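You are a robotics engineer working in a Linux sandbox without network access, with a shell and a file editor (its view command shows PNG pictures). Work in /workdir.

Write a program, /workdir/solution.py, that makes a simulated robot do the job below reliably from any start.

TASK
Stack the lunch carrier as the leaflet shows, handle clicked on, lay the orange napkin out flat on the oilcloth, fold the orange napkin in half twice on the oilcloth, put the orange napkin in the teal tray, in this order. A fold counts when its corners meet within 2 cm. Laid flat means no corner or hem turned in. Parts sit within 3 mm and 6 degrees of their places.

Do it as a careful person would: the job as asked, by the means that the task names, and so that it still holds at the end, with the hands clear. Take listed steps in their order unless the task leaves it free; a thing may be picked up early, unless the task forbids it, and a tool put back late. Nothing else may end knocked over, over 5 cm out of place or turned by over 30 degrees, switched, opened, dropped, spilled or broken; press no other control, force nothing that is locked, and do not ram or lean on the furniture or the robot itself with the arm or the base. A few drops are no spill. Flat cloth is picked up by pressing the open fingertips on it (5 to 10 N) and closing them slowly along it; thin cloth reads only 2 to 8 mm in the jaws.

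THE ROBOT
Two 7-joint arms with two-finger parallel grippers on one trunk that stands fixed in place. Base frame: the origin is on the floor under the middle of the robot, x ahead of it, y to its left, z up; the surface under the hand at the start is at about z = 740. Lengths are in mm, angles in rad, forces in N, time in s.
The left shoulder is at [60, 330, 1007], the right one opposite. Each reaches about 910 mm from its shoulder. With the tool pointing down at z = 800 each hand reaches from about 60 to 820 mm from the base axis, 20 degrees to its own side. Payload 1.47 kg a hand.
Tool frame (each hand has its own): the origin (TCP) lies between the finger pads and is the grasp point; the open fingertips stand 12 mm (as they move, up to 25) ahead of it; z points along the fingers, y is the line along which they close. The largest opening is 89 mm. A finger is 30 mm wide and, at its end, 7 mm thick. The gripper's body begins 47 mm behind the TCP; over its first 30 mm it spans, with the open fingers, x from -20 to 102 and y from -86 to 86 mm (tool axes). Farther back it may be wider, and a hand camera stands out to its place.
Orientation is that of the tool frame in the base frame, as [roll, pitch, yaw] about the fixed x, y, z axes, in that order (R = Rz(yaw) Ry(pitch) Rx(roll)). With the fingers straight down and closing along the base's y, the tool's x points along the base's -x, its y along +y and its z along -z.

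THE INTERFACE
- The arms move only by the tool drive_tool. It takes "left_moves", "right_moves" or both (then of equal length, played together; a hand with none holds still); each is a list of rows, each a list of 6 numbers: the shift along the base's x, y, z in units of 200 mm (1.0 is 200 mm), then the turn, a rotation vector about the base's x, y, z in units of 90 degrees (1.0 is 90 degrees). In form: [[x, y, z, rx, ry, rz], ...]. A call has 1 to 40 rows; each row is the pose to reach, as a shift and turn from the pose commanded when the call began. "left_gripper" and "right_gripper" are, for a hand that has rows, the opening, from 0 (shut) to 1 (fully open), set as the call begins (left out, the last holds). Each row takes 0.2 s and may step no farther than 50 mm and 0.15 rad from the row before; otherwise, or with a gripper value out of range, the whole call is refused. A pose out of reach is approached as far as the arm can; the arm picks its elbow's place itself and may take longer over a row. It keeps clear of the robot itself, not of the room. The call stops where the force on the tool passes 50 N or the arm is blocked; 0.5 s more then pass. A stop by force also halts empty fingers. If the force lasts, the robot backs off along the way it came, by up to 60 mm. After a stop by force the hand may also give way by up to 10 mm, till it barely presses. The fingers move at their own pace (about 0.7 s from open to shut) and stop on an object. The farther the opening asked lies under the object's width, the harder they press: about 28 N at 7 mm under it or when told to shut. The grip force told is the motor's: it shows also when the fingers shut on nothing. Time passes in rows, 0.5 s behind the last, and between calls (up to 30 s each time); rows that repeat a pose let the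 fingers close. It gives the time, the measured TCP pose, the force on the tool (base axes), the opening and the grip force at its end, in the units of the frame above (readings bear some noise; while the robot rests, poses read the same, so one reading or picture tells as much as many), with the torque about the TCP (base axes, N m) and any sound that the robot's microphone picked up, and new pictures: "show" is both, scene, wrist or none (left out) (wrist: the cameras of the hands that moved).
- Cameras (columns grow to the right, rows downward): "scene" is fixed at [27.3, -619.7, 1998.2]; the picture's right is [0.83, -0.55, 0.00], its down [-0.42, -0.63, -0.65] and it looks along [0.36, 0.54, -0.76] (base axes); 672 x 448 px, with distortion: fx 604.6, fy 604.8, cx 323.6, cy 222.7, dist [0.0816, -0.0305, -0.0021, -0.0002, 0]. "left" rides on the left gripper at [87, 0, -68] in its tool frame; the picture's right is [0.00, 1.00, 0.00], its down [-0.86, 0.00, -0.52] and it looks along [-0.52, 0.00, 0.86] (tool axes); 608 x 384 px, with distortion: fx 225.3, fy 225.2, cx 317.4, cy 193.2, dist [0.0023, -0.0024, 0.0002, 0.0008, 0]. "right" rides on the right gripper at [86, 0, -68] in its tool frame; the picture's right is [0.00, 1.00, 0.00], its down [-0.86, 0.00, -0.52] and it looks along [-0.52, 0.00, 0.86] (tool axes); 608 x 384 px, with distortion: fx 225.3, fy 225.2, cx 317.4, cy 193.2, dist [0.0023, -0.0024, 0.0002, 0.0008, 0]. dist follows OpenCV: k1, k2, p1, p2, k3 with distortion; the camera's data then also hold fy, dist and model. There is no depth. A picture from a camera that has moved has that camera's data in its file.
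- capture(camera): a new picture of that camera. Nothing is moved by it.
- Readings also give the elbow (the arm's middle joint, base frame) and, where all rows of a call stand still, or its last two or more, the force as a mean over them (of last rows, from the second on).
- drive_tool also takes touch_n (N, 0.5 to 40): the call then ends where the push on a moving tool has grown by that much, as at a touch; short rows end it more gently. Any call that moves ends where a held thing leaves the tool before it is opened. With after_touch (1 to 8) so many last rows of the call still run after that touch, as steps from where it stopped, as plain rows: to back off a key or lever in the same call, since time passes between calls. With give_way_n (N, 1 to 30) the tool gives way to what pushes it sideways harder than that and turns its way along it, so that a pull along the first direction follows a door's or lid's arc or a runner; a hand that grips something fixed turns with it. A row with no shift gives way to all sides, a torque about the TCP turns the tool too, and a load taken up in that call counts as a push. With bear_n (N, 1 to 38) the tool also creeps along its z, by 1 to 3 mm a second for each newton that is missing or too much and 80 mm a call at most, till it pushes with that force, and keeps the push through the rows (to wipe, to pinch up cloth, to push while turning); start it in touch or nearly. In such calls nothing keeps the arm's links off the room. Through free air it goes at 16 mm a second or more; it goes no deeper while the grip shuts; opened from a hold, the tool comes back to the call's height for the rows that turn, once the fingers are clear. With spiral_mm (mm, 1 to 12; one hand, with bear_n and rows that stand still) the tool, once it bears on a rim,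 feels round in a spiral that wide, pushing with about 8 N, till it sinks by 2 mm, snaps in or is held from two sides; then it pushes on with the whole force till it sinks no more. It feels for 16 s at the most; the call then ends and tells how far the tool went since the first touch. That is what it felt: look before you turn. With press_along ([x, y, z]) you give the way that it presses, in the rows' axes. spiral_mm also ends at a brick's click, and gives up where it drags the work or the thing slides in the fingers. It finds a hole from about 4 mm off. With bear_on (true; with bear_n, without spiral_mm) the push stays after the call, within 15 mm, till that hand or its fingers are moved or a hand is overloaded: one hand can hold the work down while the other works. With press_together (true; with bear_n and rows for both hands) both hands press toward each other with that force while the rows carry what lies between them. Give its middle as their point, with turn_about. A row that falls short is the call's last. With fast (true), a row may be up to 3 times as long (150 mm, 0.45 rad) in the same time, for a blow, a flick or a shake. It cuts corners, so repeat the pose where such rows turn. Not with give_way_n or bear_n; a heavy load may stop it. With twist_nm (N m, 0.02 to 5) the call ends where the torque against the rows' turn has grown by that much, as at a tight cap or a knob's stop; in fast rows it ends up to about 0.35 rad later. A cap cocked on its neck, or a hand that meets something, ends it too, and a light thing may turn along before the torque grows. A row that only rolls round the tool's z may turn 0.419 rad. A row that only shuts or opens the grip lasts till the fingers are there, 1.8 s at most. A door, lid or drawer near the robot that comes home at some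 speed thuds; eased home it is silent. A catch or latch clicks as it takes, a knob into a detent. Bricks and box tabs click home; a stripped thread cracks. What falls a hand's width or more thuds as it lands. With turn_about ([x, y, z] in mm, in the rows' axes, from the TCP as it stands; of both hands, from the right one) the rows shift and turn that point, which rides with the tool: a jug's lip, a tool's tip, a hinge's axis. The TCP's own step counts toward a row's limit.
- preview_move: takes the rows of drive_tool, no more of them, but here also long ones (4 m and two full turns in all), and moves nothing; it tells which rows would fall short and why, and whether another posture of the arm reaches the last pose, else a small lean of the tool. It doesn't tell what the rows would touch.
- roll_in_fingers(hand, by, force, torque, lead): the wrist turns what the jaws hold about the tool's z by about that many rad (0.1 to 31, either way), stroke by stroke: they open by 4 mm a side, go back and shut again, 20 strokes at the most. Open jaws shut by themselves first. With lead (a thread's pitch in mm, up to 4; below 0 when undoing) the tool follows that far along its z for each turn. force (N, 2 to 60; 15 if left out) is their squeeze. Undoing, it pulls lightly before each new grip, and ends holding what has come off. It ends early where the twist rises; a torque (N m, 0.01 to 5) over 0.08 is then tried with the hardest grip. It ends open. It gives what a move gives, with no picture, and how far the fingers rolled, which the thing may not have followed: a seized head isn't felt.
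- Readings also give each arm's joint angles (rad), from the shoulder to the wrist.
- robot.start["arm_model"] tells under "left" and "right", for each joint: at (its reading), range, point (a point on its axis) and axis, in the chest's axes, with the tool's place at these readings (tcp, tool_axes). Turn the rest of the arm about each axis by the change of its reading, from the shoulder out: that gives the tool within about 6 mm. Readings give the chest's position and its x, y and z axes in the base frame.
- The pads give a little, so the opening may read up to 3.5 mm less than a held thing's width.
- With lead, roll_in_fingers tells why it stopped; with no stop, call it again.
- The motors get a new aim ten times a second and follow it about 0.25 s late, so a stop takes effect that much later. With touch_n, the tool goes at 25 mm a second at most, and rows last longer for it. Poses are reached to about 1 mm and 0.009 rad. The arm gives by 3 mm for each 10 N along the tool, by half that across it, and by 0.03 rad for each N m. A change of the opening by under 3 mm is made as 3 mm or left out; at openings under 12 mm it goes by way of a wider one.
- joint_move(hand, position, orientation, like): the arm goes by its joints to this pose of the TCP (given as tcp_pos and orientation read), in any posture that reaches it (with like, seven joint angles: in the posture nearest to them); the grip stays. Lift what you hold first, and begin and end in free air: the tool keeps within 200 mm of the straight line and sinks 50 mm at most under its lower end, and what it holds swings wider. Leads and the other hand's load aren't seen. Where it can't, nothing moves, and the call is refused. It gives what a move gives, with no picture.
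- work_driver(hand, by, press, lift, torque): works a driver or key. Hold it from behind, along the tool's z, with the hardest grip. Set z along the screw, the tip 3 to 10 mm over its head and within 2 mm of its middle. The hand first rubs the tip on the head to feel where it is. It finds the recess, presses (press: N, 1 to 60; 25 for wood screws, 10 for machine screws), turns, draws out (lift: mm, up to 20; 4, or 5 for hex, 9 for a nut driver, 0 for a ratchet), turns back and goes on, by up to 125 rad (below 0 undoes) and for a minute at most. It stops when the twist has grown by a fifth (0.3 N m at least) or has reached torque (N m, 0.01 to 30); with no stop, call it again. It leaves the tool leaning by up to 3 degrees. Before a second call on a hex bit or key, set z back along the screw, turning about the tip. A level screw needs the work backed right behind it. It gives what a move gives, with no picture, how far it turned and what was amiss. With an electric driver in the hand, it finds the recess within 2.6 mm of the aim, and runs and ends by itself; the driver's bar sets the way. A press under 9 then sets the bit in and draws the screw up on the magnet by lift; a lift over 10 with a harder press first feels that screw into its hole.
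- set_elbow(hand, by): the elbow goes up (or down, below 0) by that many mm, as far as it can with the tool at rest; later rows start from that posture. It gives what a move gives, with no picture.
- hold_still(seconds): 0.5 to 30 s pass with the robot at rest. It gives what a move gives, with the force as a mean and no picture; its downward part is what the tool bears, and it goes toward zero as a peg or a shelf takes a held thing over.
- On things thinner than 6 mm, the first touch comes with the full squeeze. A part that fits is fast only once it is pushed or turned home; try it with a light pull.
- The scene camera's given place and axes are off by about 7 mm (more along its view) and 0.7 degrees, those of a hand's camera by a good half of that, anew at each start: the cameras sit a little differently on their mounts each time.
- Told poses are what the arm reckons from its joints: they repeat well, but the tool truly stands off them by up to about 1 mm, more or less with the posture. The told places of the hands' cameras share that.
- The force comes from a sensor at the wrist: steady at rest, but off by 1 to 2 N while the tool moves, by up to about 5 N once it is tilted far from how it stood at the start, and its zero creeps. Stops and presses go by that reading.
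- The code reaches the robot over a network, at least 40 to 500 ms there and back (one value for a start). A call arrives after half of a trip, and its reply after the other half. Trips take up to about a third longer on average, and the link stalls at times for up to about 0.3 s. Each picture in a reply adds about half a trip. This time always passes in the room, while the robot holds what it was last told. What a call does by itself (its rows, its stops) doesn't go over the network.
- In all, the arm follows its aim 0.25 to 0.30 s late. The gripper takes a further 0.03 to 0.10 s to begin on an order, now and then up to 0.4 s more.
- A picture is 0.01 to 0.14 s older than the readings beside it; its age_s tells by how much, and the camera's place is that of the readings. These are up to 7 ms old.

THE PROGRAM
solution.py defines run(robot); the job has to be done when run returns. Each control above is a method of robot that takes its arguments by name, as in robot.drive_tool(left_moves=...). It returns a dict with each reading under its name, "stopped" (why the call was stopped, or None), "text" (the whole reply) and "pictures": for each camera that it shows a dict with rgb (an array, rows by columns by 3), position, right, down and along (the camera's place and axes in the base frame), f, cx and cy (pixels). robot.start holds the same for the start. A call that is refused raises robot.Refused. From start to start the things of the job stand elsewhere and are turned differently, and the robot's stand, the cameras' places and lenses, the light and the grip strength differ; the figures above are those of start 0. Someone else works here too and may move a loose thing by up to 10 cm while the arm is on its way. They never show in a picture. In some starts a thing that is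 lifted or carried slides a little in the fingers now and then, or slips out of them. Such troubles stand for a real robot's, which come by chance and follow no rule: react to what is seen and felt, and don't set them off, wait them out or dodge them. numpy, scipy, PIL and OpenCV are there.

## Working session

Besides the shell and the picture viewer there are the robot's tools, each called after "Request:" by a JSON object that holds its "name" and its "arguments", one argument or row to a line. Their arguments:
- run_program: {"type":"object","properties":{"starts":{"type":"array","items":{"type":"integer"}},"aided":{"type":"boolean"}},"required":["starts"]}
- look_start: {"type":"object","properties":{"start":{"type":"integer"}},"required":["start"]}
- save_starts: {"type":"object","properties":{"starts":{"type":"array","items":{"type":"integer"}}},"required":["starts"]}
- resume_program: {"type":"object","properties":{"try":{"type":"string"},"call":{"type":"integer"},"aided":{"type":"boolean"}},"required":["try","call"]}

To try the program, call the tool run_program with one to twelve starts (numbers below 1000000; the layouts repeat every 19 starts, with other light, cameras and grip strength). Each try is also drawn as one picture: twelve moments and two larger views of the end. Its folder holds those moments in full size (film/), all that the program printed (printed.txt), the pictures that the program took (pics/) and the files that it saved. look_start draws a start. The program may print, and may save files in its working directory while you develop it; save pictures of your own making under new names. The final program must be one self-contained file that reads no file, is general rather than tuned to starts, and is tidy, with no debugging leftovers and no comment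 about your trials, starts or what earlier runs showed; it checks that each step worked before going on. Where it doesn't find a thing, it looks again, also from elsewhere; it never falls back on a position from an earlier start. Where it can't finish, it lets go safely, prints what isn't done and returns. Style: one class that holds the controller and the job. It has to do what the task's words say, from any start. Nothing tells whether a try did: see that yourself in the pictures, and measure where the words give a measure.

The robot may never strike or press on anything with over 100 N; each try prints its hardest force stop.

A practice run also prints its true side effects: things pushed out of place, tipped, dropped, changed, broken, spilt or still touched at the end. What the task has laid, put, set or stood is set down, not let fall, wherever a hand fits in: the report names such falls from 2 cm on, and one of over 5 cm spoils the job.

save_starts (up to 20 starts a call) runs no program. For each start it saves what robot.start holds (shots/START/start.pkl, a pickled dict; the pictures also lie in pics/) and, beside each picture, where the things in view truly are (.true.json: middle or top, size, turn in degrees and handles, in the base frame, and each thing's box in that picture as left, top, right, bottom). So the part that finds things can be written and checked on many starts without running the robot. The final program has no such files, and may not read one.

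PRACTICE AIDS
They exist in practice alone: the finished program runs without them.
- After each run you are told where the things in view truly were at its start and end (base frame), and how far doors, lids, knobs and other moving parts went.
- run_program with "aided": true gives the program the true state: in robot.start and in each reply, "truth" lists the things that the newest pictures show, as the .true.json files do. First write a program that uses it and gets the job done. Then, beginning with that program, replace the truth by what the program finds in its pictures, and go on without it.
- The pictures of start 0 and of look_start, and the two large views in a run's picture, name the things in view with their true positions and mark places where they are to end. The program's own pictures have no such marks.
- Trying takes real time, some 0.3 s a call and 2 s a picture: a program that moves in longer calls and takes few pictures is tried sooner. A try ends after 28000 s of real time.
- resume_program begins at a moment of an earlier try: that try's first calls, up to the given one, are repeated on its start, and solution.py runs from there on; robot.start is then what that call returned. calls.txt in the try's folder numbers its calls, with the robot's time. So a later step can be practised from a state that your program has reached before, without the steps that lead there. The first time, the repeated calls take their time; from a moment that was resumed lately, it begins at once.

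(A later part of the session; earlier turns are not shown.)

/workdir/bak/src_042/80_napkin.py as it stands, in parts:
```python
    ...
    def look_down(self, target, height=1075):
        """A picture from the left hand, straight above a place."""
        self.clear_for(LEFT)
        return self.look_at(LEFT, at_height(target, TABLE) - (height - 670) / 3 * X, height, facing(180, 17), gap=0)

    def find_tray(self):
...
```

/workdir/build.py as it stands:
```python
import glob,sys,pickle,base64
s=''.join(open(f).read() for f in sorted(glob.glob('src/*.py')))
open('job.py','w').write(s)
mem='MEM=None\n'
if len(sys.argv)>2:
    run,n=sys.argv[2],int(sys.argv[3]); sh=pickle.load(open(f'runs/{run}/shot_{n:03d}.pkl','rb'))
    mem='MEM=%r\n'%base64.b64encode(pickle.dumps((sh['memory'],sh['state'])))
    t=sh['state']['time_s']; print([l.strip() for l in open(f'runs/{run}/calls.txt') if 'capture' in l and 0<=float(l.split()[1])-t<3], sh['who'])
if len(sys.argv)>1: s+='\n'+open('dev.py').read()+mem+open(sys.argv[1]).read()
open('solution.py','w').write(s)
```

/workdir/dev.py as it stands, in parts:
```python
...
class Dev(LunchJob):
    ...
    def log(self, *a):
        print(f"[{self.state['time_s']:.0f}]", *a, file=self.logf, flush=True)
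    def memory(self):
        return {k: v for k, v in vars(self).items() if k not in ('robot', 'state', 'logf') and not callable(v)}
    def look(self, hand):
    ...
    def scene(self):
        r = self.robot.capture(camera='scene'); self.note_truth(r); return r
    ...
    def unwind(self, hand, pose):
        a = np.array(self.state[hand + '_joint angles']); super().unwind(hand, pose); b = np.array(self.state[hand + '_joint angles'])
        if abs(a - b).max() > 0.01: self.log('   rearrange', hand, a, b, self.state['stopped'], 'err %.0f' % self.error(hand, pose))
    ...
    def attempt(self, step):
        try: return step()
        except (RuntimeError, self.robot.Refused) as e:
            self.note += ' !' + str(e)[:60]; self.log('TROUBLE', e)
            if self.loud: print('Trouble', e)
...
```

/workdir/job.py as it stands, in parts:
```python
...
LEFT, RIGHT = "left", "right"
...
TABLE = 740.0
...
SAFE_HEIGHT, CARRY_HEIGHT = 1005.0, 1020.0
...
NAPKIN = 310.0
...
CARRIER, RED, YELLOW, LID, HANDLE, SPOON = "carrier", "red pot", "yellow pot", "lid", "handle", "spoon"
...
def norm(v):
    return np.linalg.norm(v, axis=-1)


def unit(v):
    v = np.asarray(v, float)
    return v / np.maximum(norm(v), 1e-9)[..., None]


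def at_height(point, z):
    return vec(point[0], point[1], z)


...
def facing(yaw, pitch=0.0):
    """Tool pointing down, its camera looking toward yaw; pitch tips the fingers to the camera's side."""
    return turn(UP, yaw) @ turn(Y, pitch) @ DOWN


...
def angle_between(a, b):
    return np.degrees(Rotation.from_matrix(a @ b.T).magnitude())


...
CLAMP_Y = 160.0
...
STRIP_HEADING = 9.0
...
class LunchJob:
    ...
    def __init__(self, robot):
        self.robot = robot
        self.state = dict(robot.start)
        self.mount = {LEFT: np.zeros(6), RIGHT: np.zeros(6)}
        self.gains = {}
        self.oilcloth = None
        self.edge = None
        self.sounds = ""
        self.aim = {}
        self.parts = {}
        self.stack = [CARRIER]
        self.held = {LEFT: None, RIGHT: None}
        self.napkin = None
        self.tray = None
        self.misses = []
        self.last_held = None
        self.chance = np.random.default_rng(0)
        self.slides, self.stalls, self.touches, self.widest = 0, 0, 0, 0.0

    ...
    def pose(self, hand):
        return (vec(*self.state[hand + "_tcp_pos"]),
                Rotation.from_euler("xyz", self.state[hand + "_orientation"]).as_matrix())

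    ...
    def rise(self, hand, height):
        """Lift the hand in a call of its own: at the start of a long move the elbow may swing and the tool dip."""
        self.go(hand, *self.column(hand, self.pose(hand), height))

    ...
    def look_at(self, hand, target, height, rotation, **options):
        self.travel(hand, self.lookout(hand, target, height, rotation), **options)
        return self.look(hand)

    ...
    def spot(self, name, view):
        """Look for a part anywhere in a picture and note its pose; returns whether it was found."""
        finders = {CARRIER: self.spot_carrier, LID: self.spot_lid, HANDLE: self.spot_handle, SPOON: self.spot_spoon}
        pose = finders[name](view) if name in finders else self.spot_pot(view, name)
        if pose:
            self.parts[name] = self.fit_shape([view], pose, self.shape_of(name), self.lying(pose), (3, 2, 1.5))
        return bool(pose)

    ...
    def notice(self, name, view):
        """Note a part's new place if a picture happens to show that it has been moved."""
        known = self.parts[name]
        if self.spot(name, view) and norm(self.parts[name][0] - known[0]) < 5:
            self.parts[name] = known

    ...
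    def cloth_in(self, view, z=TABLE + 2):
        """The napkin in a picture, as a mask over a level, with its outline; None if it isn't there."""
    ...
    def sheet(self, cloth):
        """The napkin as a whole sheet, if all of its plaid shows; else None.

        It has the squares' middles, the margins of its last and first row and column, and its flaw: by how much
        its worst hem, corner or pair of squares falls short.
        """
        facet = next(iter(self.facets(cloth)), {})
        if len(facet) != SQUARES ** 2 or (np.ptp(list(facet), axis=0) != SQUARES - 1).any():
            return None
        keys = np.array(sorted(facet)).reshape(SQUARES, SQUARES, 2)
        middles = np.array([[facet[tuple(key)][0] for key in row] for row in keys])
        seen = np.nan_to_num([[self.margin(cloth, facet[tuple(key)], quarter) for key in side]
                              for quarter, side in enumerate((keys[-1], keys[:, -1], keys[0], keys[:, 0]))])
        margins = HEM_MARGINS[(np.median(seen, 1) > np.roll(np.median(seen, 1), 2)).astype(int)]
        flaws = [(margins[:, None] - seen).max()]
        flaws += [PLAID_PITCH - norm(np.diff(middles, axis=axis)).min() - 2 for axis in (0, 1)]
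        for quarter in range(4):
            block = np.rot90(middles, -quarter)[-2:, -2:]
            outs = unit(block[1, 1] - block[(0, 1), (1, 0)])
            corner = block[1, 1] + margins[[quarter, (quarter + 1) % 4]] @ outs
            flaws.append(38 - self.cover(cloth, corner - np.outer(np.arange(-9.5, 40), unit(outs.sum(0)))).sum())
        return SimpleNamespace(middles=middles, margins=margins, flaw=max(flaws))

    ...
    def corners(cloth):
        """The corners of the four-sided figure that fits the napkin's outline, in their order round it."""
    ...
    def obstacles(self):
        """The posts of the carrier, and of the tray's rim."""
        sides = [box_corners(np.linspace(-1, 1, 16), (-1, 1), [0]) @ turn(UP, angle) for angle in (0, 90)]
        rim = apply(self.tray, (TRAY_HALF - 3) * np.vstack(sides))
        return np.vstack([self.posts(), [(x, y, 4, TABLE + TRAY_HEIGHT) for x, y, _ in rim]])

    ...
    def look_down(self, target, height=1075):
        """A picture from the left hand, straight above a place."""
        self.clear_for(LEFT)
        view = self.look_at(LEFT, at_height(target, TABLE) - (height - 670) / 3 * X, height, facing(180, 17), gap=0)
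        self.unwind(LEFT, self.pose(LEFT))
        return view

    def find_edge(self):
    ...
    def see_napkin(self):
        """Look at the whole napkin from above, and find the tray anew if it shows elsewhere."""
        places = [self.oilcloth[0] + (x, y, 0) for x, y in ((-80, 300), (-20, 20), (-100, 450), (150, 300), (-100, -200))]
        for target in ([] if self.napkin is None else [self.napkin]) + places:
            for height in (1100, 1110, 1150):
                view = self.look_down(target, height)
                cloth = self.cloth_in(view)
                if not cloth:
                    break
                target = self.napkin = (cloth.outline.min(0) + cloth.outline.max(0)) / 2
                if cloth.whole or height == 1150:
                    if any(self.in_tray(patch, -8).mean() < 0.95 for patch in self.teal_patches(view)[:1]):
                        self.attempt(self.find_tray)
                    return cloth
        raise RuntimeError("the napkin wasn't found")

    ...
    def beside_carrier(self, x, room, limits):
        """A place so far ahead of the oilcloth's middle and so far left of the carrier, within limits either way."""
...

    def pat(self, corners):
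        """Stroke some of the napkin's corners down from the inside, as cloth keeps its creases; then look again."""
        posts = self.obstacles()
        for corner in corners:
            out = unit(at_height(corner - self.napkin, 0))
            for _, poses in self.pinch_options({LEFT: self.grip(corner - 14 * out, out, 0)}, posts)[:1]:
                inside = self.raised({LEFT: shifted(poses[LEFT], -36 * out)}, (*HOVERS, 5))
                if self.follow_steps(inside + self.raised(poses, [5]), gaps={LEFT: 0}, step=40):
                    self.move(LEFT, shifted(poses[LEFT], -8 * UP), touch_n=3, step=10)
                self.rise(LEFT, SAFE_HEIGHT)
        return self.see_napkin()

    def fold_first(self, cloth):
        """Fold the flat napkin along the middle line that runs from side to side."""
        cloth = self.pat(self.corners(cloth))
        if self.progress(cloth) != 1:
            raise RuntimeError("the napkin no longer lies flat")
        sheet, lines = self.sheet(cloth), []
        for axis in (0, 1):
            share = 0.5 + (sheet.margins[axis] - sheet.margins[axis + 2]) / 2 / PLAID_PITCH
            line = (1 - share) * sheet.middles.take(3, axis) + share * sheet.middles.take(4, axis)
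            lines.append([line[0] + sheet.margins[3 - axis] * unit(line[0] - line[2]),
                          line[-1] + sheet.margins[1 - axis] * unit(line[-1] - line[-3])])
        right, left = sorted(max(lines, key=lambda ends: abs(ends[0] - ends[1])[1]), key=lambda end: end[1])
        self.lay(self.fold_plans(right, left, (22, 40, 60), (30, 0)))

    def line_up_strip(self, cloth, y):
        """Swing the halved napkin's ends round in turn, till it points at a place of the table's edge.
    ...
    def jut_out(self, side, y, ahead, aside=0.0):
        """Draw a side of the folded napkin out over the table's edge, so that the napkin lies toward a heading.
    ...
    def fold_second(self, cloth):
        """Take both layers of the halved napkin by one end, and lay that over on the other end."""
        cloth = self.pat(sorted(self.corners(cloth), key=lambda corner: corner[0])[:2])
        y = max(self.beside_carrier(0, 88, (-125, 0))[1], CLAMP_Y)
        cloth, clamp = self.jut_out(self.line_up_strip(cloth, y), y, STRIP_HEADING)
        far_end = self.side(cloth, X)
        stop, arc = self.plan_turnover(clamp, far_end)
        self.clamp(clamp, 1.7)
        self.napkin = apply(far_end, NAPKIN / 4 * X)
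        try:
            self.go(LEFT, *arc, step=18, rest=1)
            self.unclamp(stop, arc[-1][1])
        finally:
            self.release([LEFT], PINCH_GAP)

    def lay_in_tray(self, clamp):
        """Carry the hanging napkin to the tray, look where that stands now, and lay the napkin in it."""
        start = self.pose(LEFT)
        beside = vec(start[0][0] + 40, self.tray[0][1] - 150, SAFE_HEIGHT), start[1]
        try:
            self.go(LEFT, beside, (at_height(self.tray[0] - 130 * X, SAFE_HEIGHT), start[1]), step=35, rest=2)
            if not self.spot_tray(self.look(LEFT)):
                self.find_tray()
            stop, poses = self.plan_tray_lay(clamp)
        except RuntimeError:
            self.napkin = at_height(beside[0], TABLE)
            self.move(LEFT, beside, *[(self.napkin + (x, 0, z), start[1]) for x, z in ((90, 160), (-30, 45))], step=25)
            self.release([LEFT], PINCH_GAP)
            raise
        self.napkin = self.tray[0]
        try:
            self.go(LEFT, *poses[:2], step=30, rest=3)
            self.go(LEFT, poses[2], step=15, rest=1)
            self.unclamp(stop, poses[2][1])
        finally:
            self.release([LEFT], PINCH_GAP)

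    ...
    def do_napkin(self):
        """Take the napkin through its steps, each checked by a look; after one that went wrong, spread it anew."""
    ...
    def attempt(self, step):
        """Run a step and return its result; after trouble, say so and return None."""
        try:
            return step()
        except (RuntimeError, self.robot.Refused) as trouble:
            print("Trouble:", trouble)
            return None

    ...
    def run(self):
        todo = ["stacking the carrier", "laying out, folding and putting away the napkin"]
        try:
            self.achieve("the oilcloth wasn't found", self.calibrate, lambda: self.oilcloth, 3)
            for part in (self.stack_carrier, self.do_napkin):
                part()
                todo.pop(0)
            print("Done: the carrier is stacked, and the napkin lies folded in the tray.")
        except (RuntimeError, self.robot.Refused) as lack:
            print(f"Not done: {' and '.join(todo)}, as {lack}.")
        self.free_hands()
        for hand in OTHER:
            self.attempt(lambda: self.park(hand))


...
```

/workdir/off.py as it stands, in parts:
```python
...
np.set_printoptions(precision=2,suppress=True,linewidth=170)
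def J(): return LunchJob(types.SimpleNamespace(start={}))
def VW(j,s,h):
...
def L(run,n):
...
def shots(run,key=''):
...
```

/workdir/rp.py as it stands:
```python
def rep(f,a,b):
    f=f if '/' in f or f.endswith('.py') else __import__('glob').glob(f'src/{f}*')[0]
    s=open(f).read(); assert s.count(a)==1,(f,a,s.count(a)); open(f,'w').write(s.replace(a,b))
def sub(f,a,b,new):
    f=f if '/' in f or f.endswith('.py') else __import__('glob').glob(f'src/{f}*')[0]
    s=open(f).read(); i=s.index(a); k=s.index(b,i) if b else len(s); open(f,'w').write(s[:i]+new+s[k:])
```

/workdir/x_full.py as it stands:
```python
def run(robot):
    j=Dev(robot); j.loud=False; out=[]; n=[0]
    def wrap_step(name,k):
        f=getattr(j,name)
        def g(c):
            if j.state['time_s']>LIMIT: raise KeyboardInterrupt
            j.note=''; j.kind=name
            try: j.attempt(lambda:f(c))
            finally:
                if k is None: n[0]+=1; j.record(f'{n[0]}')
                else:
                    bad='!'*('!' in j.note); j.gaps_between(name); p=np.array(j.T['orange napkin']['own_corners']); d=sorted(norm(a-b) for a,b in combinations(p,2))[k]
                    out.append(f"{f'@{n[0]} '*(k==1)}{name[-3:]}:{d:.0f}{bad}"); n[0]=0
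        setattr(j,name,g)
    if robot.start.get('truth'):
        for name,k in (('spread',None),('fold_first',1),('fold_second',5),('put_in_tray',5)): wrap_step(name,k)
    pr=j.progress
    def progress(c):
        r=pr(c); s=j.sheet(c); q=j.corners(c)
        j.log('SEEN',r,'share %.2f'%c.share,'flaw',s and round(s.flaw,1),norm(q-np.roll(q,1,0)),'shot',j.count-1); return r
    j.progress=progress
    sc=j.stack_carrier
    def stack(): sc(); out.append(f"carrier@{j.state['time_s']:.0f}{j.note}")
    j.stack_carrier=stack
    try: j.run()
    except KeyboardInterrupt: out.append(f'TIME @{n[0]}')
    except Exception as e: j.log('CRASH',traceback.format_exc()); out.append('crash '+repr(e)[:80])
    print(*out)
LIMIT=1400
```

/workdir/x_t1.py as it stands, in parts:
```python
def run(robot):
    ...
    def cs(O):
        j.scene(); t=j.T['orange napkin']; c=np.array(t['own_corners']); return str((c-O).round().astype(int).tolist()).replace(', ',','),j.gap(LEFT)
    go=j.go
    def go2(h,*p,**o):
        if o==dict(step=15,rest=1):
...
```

```bash
cd /workdir && cat src/50_carrier.py
```

```text
    # ---------------------------------------------------------------- picking and placing

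    def posts(self, without=None):
        """What stands on the table, as rows of x, y, radius and top of upright cylinders."""
        rows = []
        for name, pose in self.parts.items():
            if name == CARRIER:
                top = POT_HEIGHT + TIER * (self.tiers() - 1)
                own = [(0, 0, POT_RADIUS, top + 8 * (LID in self.stack)), (0, SOCKET_OFFSET, 10, SOCKET_HEIGHT)]
                own += [(x, 0, *size) for x in (ROD_OFFSET, -ROD_OFFSET) for size in ((3, ROD_HEIGHT), (15, top - 8))]
                own += [(x, 0, 12, HANDLE_FOOT + 30) for x in range(-68, 69, 17)] * (HANDLE in self.stack)
                own += [(0, SOCKET_OFFSET, 24, 160)] * (SPOON in self.stack)
            elif name in (RED, YELLOW):
                own = [(x, 0, 14, 46) for x in (ROD_OFFSET, -ROD_OFFSET)]
                own += [(0, 0, POT_RADIUS, POT_HEIGHT)] * (name != without)
            else:
                continue
            rows += [(*apply(pose, (x, y, 0))[:2], radius, TABLE + top) for x, y, radius, top in own]
        return np.array(rows)

    @staticmethod
    def room(points, posts):
        """Least distance between points and the posts."""
        points = points[:, None]
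        return np.maximum(norm(points[..., :2] - posts[:, :2]) - posts[:, 2], points[..., 2] - posts[:, 3]).min()

    def clearance(self, pose, gap, posts):
        """Least distance between the gripper at a pose and the posts."""
        return self.room(apply(pose, self.hand_model(gap)[1]), posts)

    def ease(self, hand, pose):
        """How comfortably an arm takes a pose; below zero it can't."""
        return min(self.spare_reach(hand, pose) / 2, (self.spare_twist(hand, pose) - 10) / 2)

    def clear_for(self, hand):
        """Park the other hand if it is over the work."""
        other = OTHER[hand]
        if self.pose(other)[0][1] * np.sign(SHOULDER[other][1]) < 450:
            self.park(other)

    def take(self, name, choose, gap, widths):
        """Pick a part up with the grasp that choose offers; returns the hand that holds it."""
        self.search(name)
        for _ in range(5):
            hand, planned = choose(None)
            self.clear_for(hand)
            above = self.within_reach(hand, shifted(planned, 110 * UP))
            self.travel(hand, above, gap=gap)
            view = self.look(hand)
            if not (self.track(name, view, 0.75) or self.spot(name, view)):
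                self.search(name, hand)
                continue
            for neighbour in set(self.parts) & {CARRIER, RED, YELLOW} - {name}:
                self.notice(neighbour, view)
            grasp = choose((hand, planned))[1]
            if norm(grasp[0] - planned[0]) < 12 and angle_between(grasp[1], planned[1]) < 10:
                break
        else:
            raise RuntimeError(f"the {name} doesn't stay put")
        back = -grasp[1][:, 2]
        self.go(hand, self.within_reach(hand, shifted(grasp, 70 * back)), shifted(grasp, 30 * back), step=25, rest=1)
        if self.move(hand, grasp, touch_n=6, rest=1) and self.error(hand, grasp) > 4:
            raise RuntimeError(f"the fingers met something over the {name}")
        self.set_gap(hand, 0, 2)
        if not widths[0] < self.gap(hand) < widths[1]:
            self.set_gap(hand, gap, 2)
            raise RuntimeError(f"the fingers didn't close on the {name}")
        found = self.parts.pop(name)
        self.held[hand] = SimpleNamespace(name=name, pose=chain(inverse(self.pose(hand)), found), origin=found, gap=gap)
        self.go(hand, shifted(self.pose(hand), 15 * UP), step=8)
        return hand

    def best_grasp(self, name, candidates, gap, planned):
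        """Of (grasp, pose at the carrier, merit), the one with most room and reach; a planned one is kept to."""
        posts, options = self.posts(name), []
        for grasp, over, merit in candidates:
            room = self.clearance(grasp, gap, posts) - 2
            for hand in planned[:1] if planned else OTHER:
                ease = max(self.ease(hand, pose) for pose in over)
                margin = min(room, self.ease(hand, grasp), ease, 10)
                bonus = merit + (hand == RIGHT) + min(ease, 40) / 20
                if planned:
                    bonus -= angle_between(grasp[1], planned[1][1]) / 2 + norm(grasp[0] - planned[1][0]) / 8
                options.append((margin + bonus + 30 * min(margin, 0), margin, hand, grasp))
        _, margin, hand, grasp = max(options, key=lambda option: option[0])
        if margin < -1 and not planned:
            raise RuntimeError(f"no hand can get at the {name}")
        return hand, grasp

    def gauge(self, hand, views, freedom):
        """Measure how the hand's load sits in the fingers; it may have slid down and tipped in them."""
        held, tool = self.held[hand], self.pose(hand)
        outline, best = SHAPES[held.name], (0, None)
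        for slip in SLIPS:
            for spans in ((4, 3, 2), (8, 5, 3, 2), (20, 14, 9, 5, 3, 2)):
                pose = self.fit_shape(views, chain(nudged(tool, slip), held.pose), outline, freedom, spans)
                support = self.support(views, pose, outline, 1.5)
                if support > best[0] + 0.04:
                    best = support, pose
            if best[0] > 0.82:
                break
        if best[0] < 0.68:
            raise RuntimeError(f"the {held.name} isn't in the fingers as it should be")
        held.pose = chain(inverse(tool), best[1])

    def tool_for(self, hand, pose):
        """The tool pose that brings the hand's load to a pose."""
        return chain(pose, inverse(self.held[hand].pose))

    def let_go(self, hand):
        """Open the fingers and draw them back off the load."""
        self.set_gap(hand, self.held[hand].gap, 2)
        self.held[hand] = None
        pose = self.pose(hand)
        self.go(hand, *(self.within_reach(hand, shifted(pose, -back * pose[1][:, 2])) for back in (20, 40, 60)))

    def set_down(self, hand, pose):
        """Lower the hand's load, from close above, to a pose on the table, and let go."""
        self.parts[self.held[hand].name] = pose
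        self.lower(hand, shifted(pose, 20 * UP), pose)
        self.let_go(hand)

    def put_back(self, hand):
        """Set the hand's load down where it came from, if it is still in the fingers."""
        held = self.held[hand]
        self.parts[held.name] = held.origin
        if self.gap(hand) > 0.5:
            self.clear_for(hand)
            self.travel(hand, self.tool_for(hand, shifted(held.origin, 60 * UP)), CARRY_HEIGHT)
            self.set_down(hand, held.origin)
        self.held[hand] = None

    # ---------------------------------------------------------------- stacking the carrier

    def seat(self, height, angle=0.0):
        """The pose of a part whose foot is at a height over the carrier's, turned by an angle against it."""
        return chain(self.parts[CARRIER], (height * UP, turn(UP, angle)))

    def line_up(self, hand, measure):
        """Hold the load over the carrier and measure both; returns the angle at which it is to go on."""
        for _ in range(3):
            overs = {angle: self.tool_for(hand, self.seat(ROD_HEIGHT + 12, angle)) for angle in (0, 180)}
            angle = max(overs, key=lambda a: min(self.ease(hand, shifted(overs[a], -20 * UP)), 25)
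                        - angle_between(overs[a][1], self.pose(hand)[1]) / 90)
            over = self.within_reach(hand, overs[angle])
            self.clear_for(hand)
            self.travel(hand, over, CARRY_HEIGHT)
            view = self.look(hand)
            measure(view)
            if self.track(CARRIER, view, 0.5):
                return angle
            self.travel(hand, self.within_reach(hand, shifted(over, 20 * UP - 60 * over[1][:, 0])), CARRY_HEIGHT)
            if self.track(CARRIER, self.look(hand), 0.5):
                self.travel(hand, over, CARRY_HEIGHT)
                return angle
            self.search(CARRIER, OTHER[hand])
        raise RuntimeError("the carrier doesn't stay put")

    def lower(self, hand, start, end):
        """Lower the load from one pose toward another till it touches; returns how far above that it is then."""
        ready = self.tool_for(hand, start)
        if self.pose(hand)[0][2] > ready[0][2] + 20:
            self.go(hand, shifted(ready, 15 * UP), step=20)
        self.go(hand, ready, step=8, rest=2)
        self.settle(hand, ready)
        self.move(hand, self.tool_for(hand, shifted(end, -6 * UP)), touch_n=4, step=8)
        return self.height_over(hand, end)

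    def height_over(self, hand, pose):
        return chain(self.pose(hand), self.held[hand].pose)[0][2] - pose[0][2]

    def feel_in(self, hand, end, radius):
        """Push the load, which has touched short of its end pose, on lightly; on a rim, let it feel its way."""
        for search in ({}, {"spiral_mm": radius}):
            if self.height_over(hand, end) > 3:
                self.drive(**{hand + "_moves": [[0.0] * 6] * 8}, bear_n=7, press_along=[0, 0, -1], **search)

    def put_on(self, hand, start, foot, measure):
        """Lower the load onto the carrier from one height of its foot to another, and let go there."""
        for _ in range(2):
            angle = self.line_up(hand, measure)
            end = self.seat(foot, angle)
            if self.lower(hand, self.seat(start, angle), end) < 15:
                self.feel_in(hand, end, 3)
            if abs(self.height_over(hand, end)) <= 3:
                return self.let_go(hand)
        raise RuntimeError(f"the {self.held[hand].name} doesn't go down onto the carrier")

    def pot_grasp(self, name, planned):
        """A pinch on the pot's wall, best at right angles to its ears."""
        candidates = []
        for angle in np.arange(0, 360, 7.5):
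            for side in (90, -90):
                local = 52.5 * toward(angle) + (POT_HEIGHT + 5) * UP, facing(angle + side)
                overs = [chain(self.seat(ROD_HEIGHT - 25, flip), local) for flip in (0, 180)]
                candidates.append((chain(self.parts[name], local), overs, 3 * abs(toward(angle)[1])))
        return self.best_grasp(name, candidates, POT_GAP, planned)

    def put_pot(self, name):
        hand = self.take(name, lambda planned: self.pot_grasp(name, planned), POT_GAP, (0.5, 10))
        self.put_on(hand, ROD_HEIGHT - 38, TIER * self.tiers(), lambda view: self.gauge(hand, [view], (3, 3, 3, 4, 4, 3)))

    def lid_grasp(self, planned):
        grasps = [(self.parts[LID][0] + 38.5 * UP, facing(yaw)) for yaw in range(0, 360, 10)]
        overs = [chain(self.seat(ROD_HEIGHT + 48), (0 * UP, facing(yaw))) for yaw in (0, 180)]
        candidates = [(grasp, overs, -angle_between(grasp[1], facing(160)) / 60) for grasp in grasps]
        return self.best_grasp(LID, candidates, 44, planned)

    def put_lid(self):
        hand = self.take(LID, self.lid_grasp, 44, (14, 26))
        held = self.held[hand]
        held.pose = held.pose[0], held.pose[1] @ turn(UP, heading(held.pose[1][0]))
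        self.put_on(hand, 3 * TIER + 16, 3 * TIER, lambda view: self.gauge(hand, [view], (2, 2, 2, 3, 3, 0.01)))

    def handle_grasp(self, planned):
        """A pinch across the bar, best upright and in its middle; a lying handle's has to clear the lid's knob later."""
        pose, candidates = self.parts[HANDLE], []
        standing = pose[1][2, 2] > 0.7
        for offset, flip, lean in product((0, -22, 22, -44, 44) if standing else (-34, 34), (0, 180), (0, -12, 12, -24, 24)):
            rotation = turn(pose[1][:, 0], lean) @ facing(heading(pose[1][:, 0]) + flip)
            grasp = apply(pose, (offset, 0, 22)) - (12 if standing else 18 + abs(lean) / 4) * rotation[:, 2], rotation
            overs = [chain(self.seat(ROD_HEIGHT, angle), chain(inverse(pose), grasp)) for angle in (0, 180)]
            candidates.append((grasp, [grasp] if lean else overs, -abs(lean) - abs(offset) / 10))
        return self.best_grasp(HANDLE, candidates, 34, planned)

    def gauge_handle(self, hand):
        """Let the other camera look down on a handle that is held from the side: a slide would take it off the rods."""
        if self.pose(hand)[1][2, 2] > -0.5:
            watcher, height = OTHER[hand], CARRY_HEIGHT + 90
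            self.travel(watcher, self.lookout(watcher, self.seat(ROD_HEIGHT)[0] - 50 * X, height, facing(180, 17)), height, gap=0)
            self.gauge(hand, [self.look(watcher)], (6, 6, 0.1, 0.1, 0.1, 6))
            self.park(watcher)

    def put_handle(self):
        """Set the handle on the rods; one that only a leaning hand can get at is first moved clear of the carrier."""
        hand = self.take(HANDLE, self.handle_grasp, 30, (10, 24))
        self.sounds = ""
        away = self.tilt(self.pose(hand))
        if norm(away) > 0.1:
            self.set_down(hand, shifted(self.held[hand].origin, 40 * unit(away)))
            hand = self.take(HANDLE, self.handle_grasp, 30, (10, 24))
        self.put_on(hand, ROD_HEIGHT + 6, HANDLE_FOOT + 2, lambda _: self.gauge_handle(hand))

    def click_handle(self):
        """Press on the handle with the shut fingers till its catch is heard."""
        self.search(CARRIER)
        for offset in (0, 45, -45):
            options = [(hand, chain(self.seat(HANDLE_FOOT + 30 + self.tip_length(0), angle), (offset * X, DOWN)))
                       for hand in OTHER for angle in (0, 180)]
            hand, top = max(options, key=lambda option: min(self.ease(*option), 20) + (option[0] == RIGHT)
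                            - angle_between(option[1][1], self.pose(option[0])[1]) / 360)
            self.clear_for(hand)
            self.travel(hand, shifted(top, 15 * UP), gap=0)
            if not self.move(hand, shifted(top, -4 * UP), touch_n=5, step=5):
                raise RuntimeError("the handle isn't where it was seen")
            self.set_gap(hand, 0, 12, bear_n=36, press_along=[0, 0, -1])
            self.go(hand, shifted(top, 30 * UP), step=15)
            if self.has_clicked():
                return

    def has_clicked(self):
        return "snap" in self.sounds or "click" in self.sounds

    def spoon_grasp(self, planned):
        """A pinch on the grip with the camera toward the bowl, leaning a little toward the carrier's free side."""
        pose = self.parts[SPOON]
        along = pose[1][:, 2]
        lean = 6 * np.sign(np.cross(UP, self.parts[CARRIER][0] - pose[0]) @ along)
        rotation = turn(along, lean) @ facing(heading(along) + 180)
        return RIGHT, (apply(pose, 40 * UP) - 21.5 * rotation[:, 2], rotation)

    def hand_over_spoon(self):
        """The right hand stands the spoon upright in the air, and the left one takes it by the bowl."""
        self.travel(RIGHT, shifted(SPOON_WATCH, (0, 90, 30)))
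        self.gauge(RIGHT, [self.look(RIGHT)], (3, 3, 3, 4, 4, 0.01))
        spoon = chain(self.pose(RIGHT), self.held[RIGHT].pose)
        spoon = spoon[0], axes(spoon[1][:, 2], X)
        local = max(((145 * UP, facing(yaw)) for yaw in (180, 0)), key=lambda local: min(
            self.spare_twist(LEFT, chain(pose, local)) for pose in (spoon, self.spoon_seat(0))))
        grasp = chain(spoon, local)
        self.travel(LEFT, shifted(grasp, 50 * UP), grasp[0][2] + 50, gap=40)
        self.go(LEFT, grasp, touch_n=4, rest=1)
        self.set_gap(LEFT, 0, 2)
        if self.gap(LEFT) < 0.5:
            raise RuntimeError("the left hand missed the spoon")
        rest = apply(self.oilcloth, (-110, -150, 6)), turn(X, -65) @ turn(UP, 90)
        self.held[LEFT] = SimpleNamespace(name=SPOON, pose=inverse(local), origin=rest, gap=18)
        self.set_gap(RIGHT, 50, 2)
        self.held[RIGHT] = None
        self.go(RIGHT, SPOON_WATCH, rest=2)

    def gauge_spoon(self):
        """Let both cameras measure how the spoon hangs from the left hand."""
        upright = SPOON_WATCH[0] + (0, 112, -10), np.eye(3)
        self.travel(LEFT, self.tool_for(LEFT, upright), 1110)
        if self.error(RIGHT, SPOON_WATCH) > 5:
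            self.travel(RIGHT, SPOON_WATCH)
        self.gauge(LEFT, [self.look(LEFT), self.look(RIGHT)], (25, 25, 5, 12, 12, 0.01))
        self.park(RIGHT)

    def spoon_is_in(self):
        """Whether the left camera sees the green grip go into the socket's mouth."""
        points = apply(self.parts[CARRIER], [(0, SOCKET_OFFSET, SOCKET_HEIGHT + z) for z in (4, 10, -30, -37)])
        red, _, _ = self.tints(self.colours(self.look(LEFT), points)[0])
        return list(red < -0.3) == [True, True, False, False]

    def spoon_seat(self, rise):
        return chain(self.parts[CARRIER], (vec(0, SOCKET_OFFSET, SPOON_FOOT + rise), np.eye(3)))

    def put_spoon(self):
        self.take(SPOON, self.spoon_grasp, 20, (6, 14))
        self.hand_over_spoon()
        for _ in range(4):
            self.gauge_spoon()
            over = self.tool_for(LEFT, self.spoon_seat(SOCKET_HEIGHT + 15))
            along = self.parts[CARRIER][1][:, 0]
            beside = shifted(over, 130 * along * np.sign(along @ (SHOULDER[LEFT] - over[0])))
            self.travel(LEFT, shifted(beside, 160 * UP), over[0][2] + 160)
            if not self.track(CARRIER, self.look(LEFT), 0.45):
                self.search(CARRIER)
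                self.park(RIGHT)
                continue
            self.go(LEFT, beside, over, step=30, rest=2)
            self.track(CARRIER, self.look(LEFT), 0.45)
            if self.lower(LEFT, self.spoon_seat(SOCKET_HEIGHT + 3), self.spoon_seat(0)) > 10:
                self.feel_in(LEFT, self.spoon_seat(0), 5)
            if self.height_over(LEFT, self.spoon_seat(0)) < 15 and self.spoon_is_in():
                return self.let_go(LEFT)
            self.go(LEFT, (at_height(self.pose(LEFT)[0], over[0][2]), over[1]), beside, step=30)
        raise RuntimeError("the spoon doesn't go into its socket")

    def sits(self, name):
        """Look whether a part is in its place on the carrier, and note it if so."""
        self.stack.append(name)
        places = self.around(CARRIER) + SEARCH_VIEWS * (name not in self.parts)
        if self.attempt(lambda: self.glance(CARRIER, RIGHT, places)):
            self.parts.pop(name, None)
        else:
            self.stack.pop()
        return name in self.stack

    def stack_carrier(self):
        for name in (CARRIER, YELLOW):
            self.search(name)
        for name, put in ((RED, lambda: self.put_pot(RED)), (YELLOW, lambda: self.put_pot(YELLOW)),
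                          (LID, self.put_lid), (HANDLE, self.put_handle)):
            self.achieve(f"the {name} isn't on the carrier", put, lambda: self.sits(name))
        self.achieve("the handle isn't clicked on", self.click_handle, self.has_clicked)
        self.achieve("the spoon isn't in its socket", self.put_spoon,
                     lambda: SPOON not in self.parts and self.spoon_is_in())
        self.stack.append(SPOON)
```

```bash
cd /workdir && cat > t32.py <<'E'
from off import *
import time
for d in sorted(glob.glob('runs/080*')+glob.glob('runs/067*')):
    r=d[5:]; last={}; out=[]
    for n in shots(r):
        s=pickle.load(open(f'{d}/shot_{n:03d}.pkl','rb'))
        for t in s['truth'] or []:
            if t['name'] in('lunch carrier','teal tray','oilcloth','lunch tray'):
                p=np.array(t.get('centre') or t.get('top'))
                if t['name'] in last and norm(p-last[t['name']])>8: out.append((n,int(s['state']['time_s']),t['name'],int(norm(p-last[t['name']]))))
                last[t['name']]=p
    res=[]
    if '080' in r:
      for n in shots(r,'see_napkin')[::3]:
        j,v=L(r,n); k=j.parts[CARRIER]; t0=time.time(); ok=j.spot(CARRIER,v); p=j.parts[CARRIER]
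        res.append('%.0f/%.0f'%(norm(p[0]-k[0]),angle_between(p[1],k[1])) if ok else '-')
    print(r,out,*res)
E
python t32.py
```

```text
067_start50 []
067_start51 []
067_start52 []
067_start53 []
067_start54 []
067_start55 []
067_start56 []
067_start57 []
067_start58 []
067_start59 []
067_start64 []
067_start65 []
080_start71 [] - - - - -
080_start72 []
080_start73 [] - - - - 1/0 -
080_start74 [] - 1/0 - - -
080_start75 [] - - - - - -
080_start76 []
080_start77 [] - 2/1 2/0 - 1/1 - - - 2/1 -
080_start78 [] - - - - - - - - -
080_start79 [] - - - - - 4/0 -
080_start80 [] - 2/0 - 2/0 - 2/0 -
080_start81 [] - 2/0 2/0 2/1 - 2/0 2/0 -
080_start82 [] - 1/0 - - 1/0 -
```

```bash
cd /workdir && python - <<'E'
from rp import *
rep('80','''        view = self.look_at(LEFT, at_height(target, TABLE) - (height - 670) / 3 * X, height, facing(180, 17), gap=0)
        self.unwind(LEFT, self.pose(LEFT))
        return view
''','''        return self.look_at(LEFT, at_height(target, TABLE) - (height - 670) / 3 * X, height, facing(180, 17), gap=0)
''')
rep('80','''        """Look at the whole napkin from above, and find the tray anew if it shows elsewhere."""''','''        """Look at the whole napkin from above, and note it if the carrier or the tray shows elsewhere."""''')
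rep('80','''                view = self.look_down(target, height)
                cloth = self.cloth_in(view)
''','''                view = self.look_down(target, height)
                self.unwind(LEFT, self.pose(LEFT))
                self.notice(CARRIER, view)
                cloth = self.cloth_in(view)
''')
rep('80',"(at_height(self.tray[0] - 130 * X, SAFE_HEIGHT), start[1])","(at_height(self.tray[0] - (130, 30, 0), SAFE_HEIGHT), start[1])")
rep('80','''    def pat(self, corners):
        """Stroke some of the napkin's corners down from the inside, as cloth keeps its creases; then look again."""
        posts = self.obstacles()
        for corner in corners:
''','''    def pat(self, cloth, count):
        """Stroke so many of the nearest corners down from the inside, as the cloth keeps creases; then look again."""
        posts, before = self.obstacles(), self.progress(cloth)
        for corner in sorted(self.corners(cloth), key=lambda corner: corner[0])[:count]:
''')
rep('80','''                self.rise(LEFT, SAFE_HEIGHT)
        return self.see_napkin()
''','''                self.rise(LEFT, SAFE_HEIGHT)
        cloth = self.see_napkin()
        if self.progress(cloth) != before:
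            raise RuntimeError("the napkin doesn't lie as it seemed to")
        return cloth
''')
rep('80','''        cloth = self.pat(self.corners(cloth))
        if self.progress(cloth) != 1:
            raise RuntimeError("the napkin no longer lies flat")
        sheet, lines = self.sheet(cloth), []
''','''        sheet, lines = self.sheet(self.pat(cloth, 4)), []
''')
rep('80','''        cloth = self.pat(sorted(self.corners(cloth), key=lambda corner: corner[0])[:2])
        y = max(self.beside_carrier(0, 88, (-125, 0))[1], CLAMP_Y)
        cloth, clamp = self.jut_out(self.line_up_strip(cloth, y), y, STRIP_HEADING)
''','''        y = max(self.beside_carrier(0, 88, (-125, 0))[1], CLAMP_Y)
        cloth, clamp = self.jut_out(self.line_up_strip(self.pat(cloth, 2), y), y, STRIP_HEADING)
''')
rep('60','''        flaws = [(margins[:, None] - seen).max()]
''','''        threads = [unit(np.diff(middles, axis=axis).sum((0, 1))) for axis in (0, 1)]
        flaws = [(margins[:, None] - seen).max(), NAPKIN * abs(threads[0] @ threads[1])]
''')
rep('60',"its worst hem, corner or pair of squares falls short.","its worst hem, corner or pair of squares falls short, or by how much the whole of it is drawn askew.")
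rep('90',"        except (RuntimeError, self.robot.Refused) as trouble:","        except self.troubles as trouble:")
rep('90',"        except (RuntimeError, self.robot.Refused) as lack:","        except self.troubles as lack:")
rep('00',"        self.state = dict(robot.start)\n","        self.troubles = RuntimeError, ValueError, IndexError, cv2.error, robot.Refused\n        self.state = dict(robot.start)\n")
rep('dev.py',"except (RuntimeError, self.robot.Refused) as e:\n            self.note += ' !' + str(e)[:60]; self.log('TROUBLE', e)","except self.troubles as e:\n            self.note += ' !' + str(e)[:60]; self.log('TROUBLE', e, '' if isinstance(e, RuntimeError) else traceback.format_exc())")
rep('dev.py',"('robot', 'state', 'logf')","('robot', 'state', 'logf', 'troubles')")
rep('off.py',"types.SimpleNamespace(start={})","types.SimpleNamespace(start={},Refused=KeyError)")
E
cat > x_n.py <<'E'
exec(open('/dev/null').read())
E
python - <<'E'
s=open('/workdir/x_full.py').read()
s=s.replace("    try: j.run()\n","    j.scene()\n    try: j.do_napkin()\n").replace("LIMIT=1400","LIMIT=1000")
open('/workdir/x_n.py','w').write(s)
E
python build.py x_n.py 080_start71 49; python t31.py | head -25 | cut -c1-70 | sed -n '16,25p'
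```

```text
['294 538.9 s capture'] see_napkin/look_down/look_at
080 71 49 sh 0.98 fl 6.9 open 0.95 top 30 z [30  1  1  1] shear  1.3 h
080 73 50 sh 1.00 fl 5.4 open 0.98 top 14 z [1 1 1 2] shear  0.0 hd   
080 74 44 sh 1.00 fl 3.6 open 0.99 top 12 z [3 2 1 7] shear  0.0 hd   
080 75 57 sh 1.00 fl 4.8 open 0.99 top  9 z [1 1 2 7] shear  0.9 hd   
080 77 64 sh 0.97 fl 10.5 open 0.96 top 12 z [1 1 1 1] shear -1.9 hd  
080 78 55 sh 1.02 fl 3.6 open 0.99 top 11 z [2 1 2 4] shear  0.7 hd   
080 79 48 sh 1.01 fl 2.2 open 0.99 top 15 z [ 1 15  1  1] shear  0.1 h
080 80 62 sh 1.00 fl 2.5 open 0.98 top 14 z [1 3 1 1] shear -0.5 hd  -
080 81 65 sh 0.97 fl 11.8 open 0.95 top 16 z [ 1 13 14 11] shear  2.2 
080 82 46 sh 1.00 fl 6.3 open 0.99 top  9 z [1 1 1 3] shear  1.2 hd  -
```

Request:
{"name": "resume_program", "arguments": {
  "try": "080_start71",
  "call": 294,
  "aided": true
}}

```text
start 71: the program ran to its end; ended at 1014 s after 235 calls; force stops 0; side effects: none; picture: runs/084_start71/film.png
truly, at the start (base frame, mm): lunch carrier middle [544.0, 36.0, 835.0], turned -88.0 degrees; red lunch pot middle [371.0, 106.0, 767.0], turned 73.0 degrees; yellow lunch pot middle [700.0, 39.0, 767.0], turned -86.0 degrees; carrier lid middle [470.0, -132.0, 754.0], turned -90.0 degrees; lunch spoon middle [683.0, -166.0, 746.0], turned 89.0 degrees; carrier handle middle [619.0, -109.0, 749.0], turned -4.0 degrees; orange napkin middle [479.0, 633.0, 758.0], its own corners [[508.0, 616.0, 741.0], [455.0, 499.0, 741.0], [506.0, 565.0, 757.0], [466.0, 785.0, 742.0]], 24% lying open; oilcloth top [540.0, 320.0, 740.0], turned -90.0 degrees; lunch tray top [690.0, 640.0, 744.0], turned -90.0 degrees; white stave middle [568.0, -423.0, 814.0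], turned -90.0 degrees; blue stave middle [568.0, -345.0, 814.0], turned -90.0 degrees; red stave middle [614.0, -423.0, 814.0], turned -90.0 degrees; white stave middle [614.0, -345.0, 814.0], turned -90.0 degrees; red stave middle [568.0, -267.0, 814.0], turned -90.0 degrees; blue stave middle [660.0, -423.0, 814.0], turned -90.0 degrees; tension hoop middle [444.0, -334.0, 748.0], turned -60.0 degrees
truly, at the end (base frame, mm): lunch carrier middle [543.0, 36.0, 835.0], turned -88.0 degrees; red lunch pot middle [558.0, 38.0, 815.0], turned 92.0 degrees; yellow lunch pot middle [559.0, 38.0, 863.0], turned -88.0 degrees; carrier lid middle [559.0, 38.0, 898.0], turned 21.0 degrees; lunch spoon middle [479.0, 34.0, 819.0], turned -87.0 degrees; carrier handle middle [560.0, 37.0, 932.0], turned 92.0 degrees; orange napkin middle [683.0, 636.0, 747.0], its own corners [[614.0, 559.0, 745.0], [616.0, 560.0, 745.0], [605.0, 563.0, 747.0], [606.0, 561.0, 745.0]], 26% lying open; oilcloth top [540.0, 320.0, 740.0], turned -90.0 degrees; lunch tray top [690.0, 640.0, 744.0], turned -90.0 degrees; white stave middle [568.0, -423.0, 814.0], turned -90.0 degrees; blue stave middle [568.0, -345.0, 814.0], turned -90.0 degrees; red stave middle [614.0, -423.0, 814.0], turned -90.0 degrees; tension hoop middle [444.0, -334.0, 748.0], turned -60.0 degrees; drum base middle [544.0, -595.0, 840.0], turned -90.0 degrees; white stave middle [614.0, -345.0, 814.0], turned -90.0 degrees; blue stave middle [660.0, -423.0, 814.0], turned -90.0 degrees
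@3 rst:6 ond:9 ray:12
```

```bash
cd /workdir && cp -r src bak/src_084 && python build.py x_full.py
```

```text
(no output)
```

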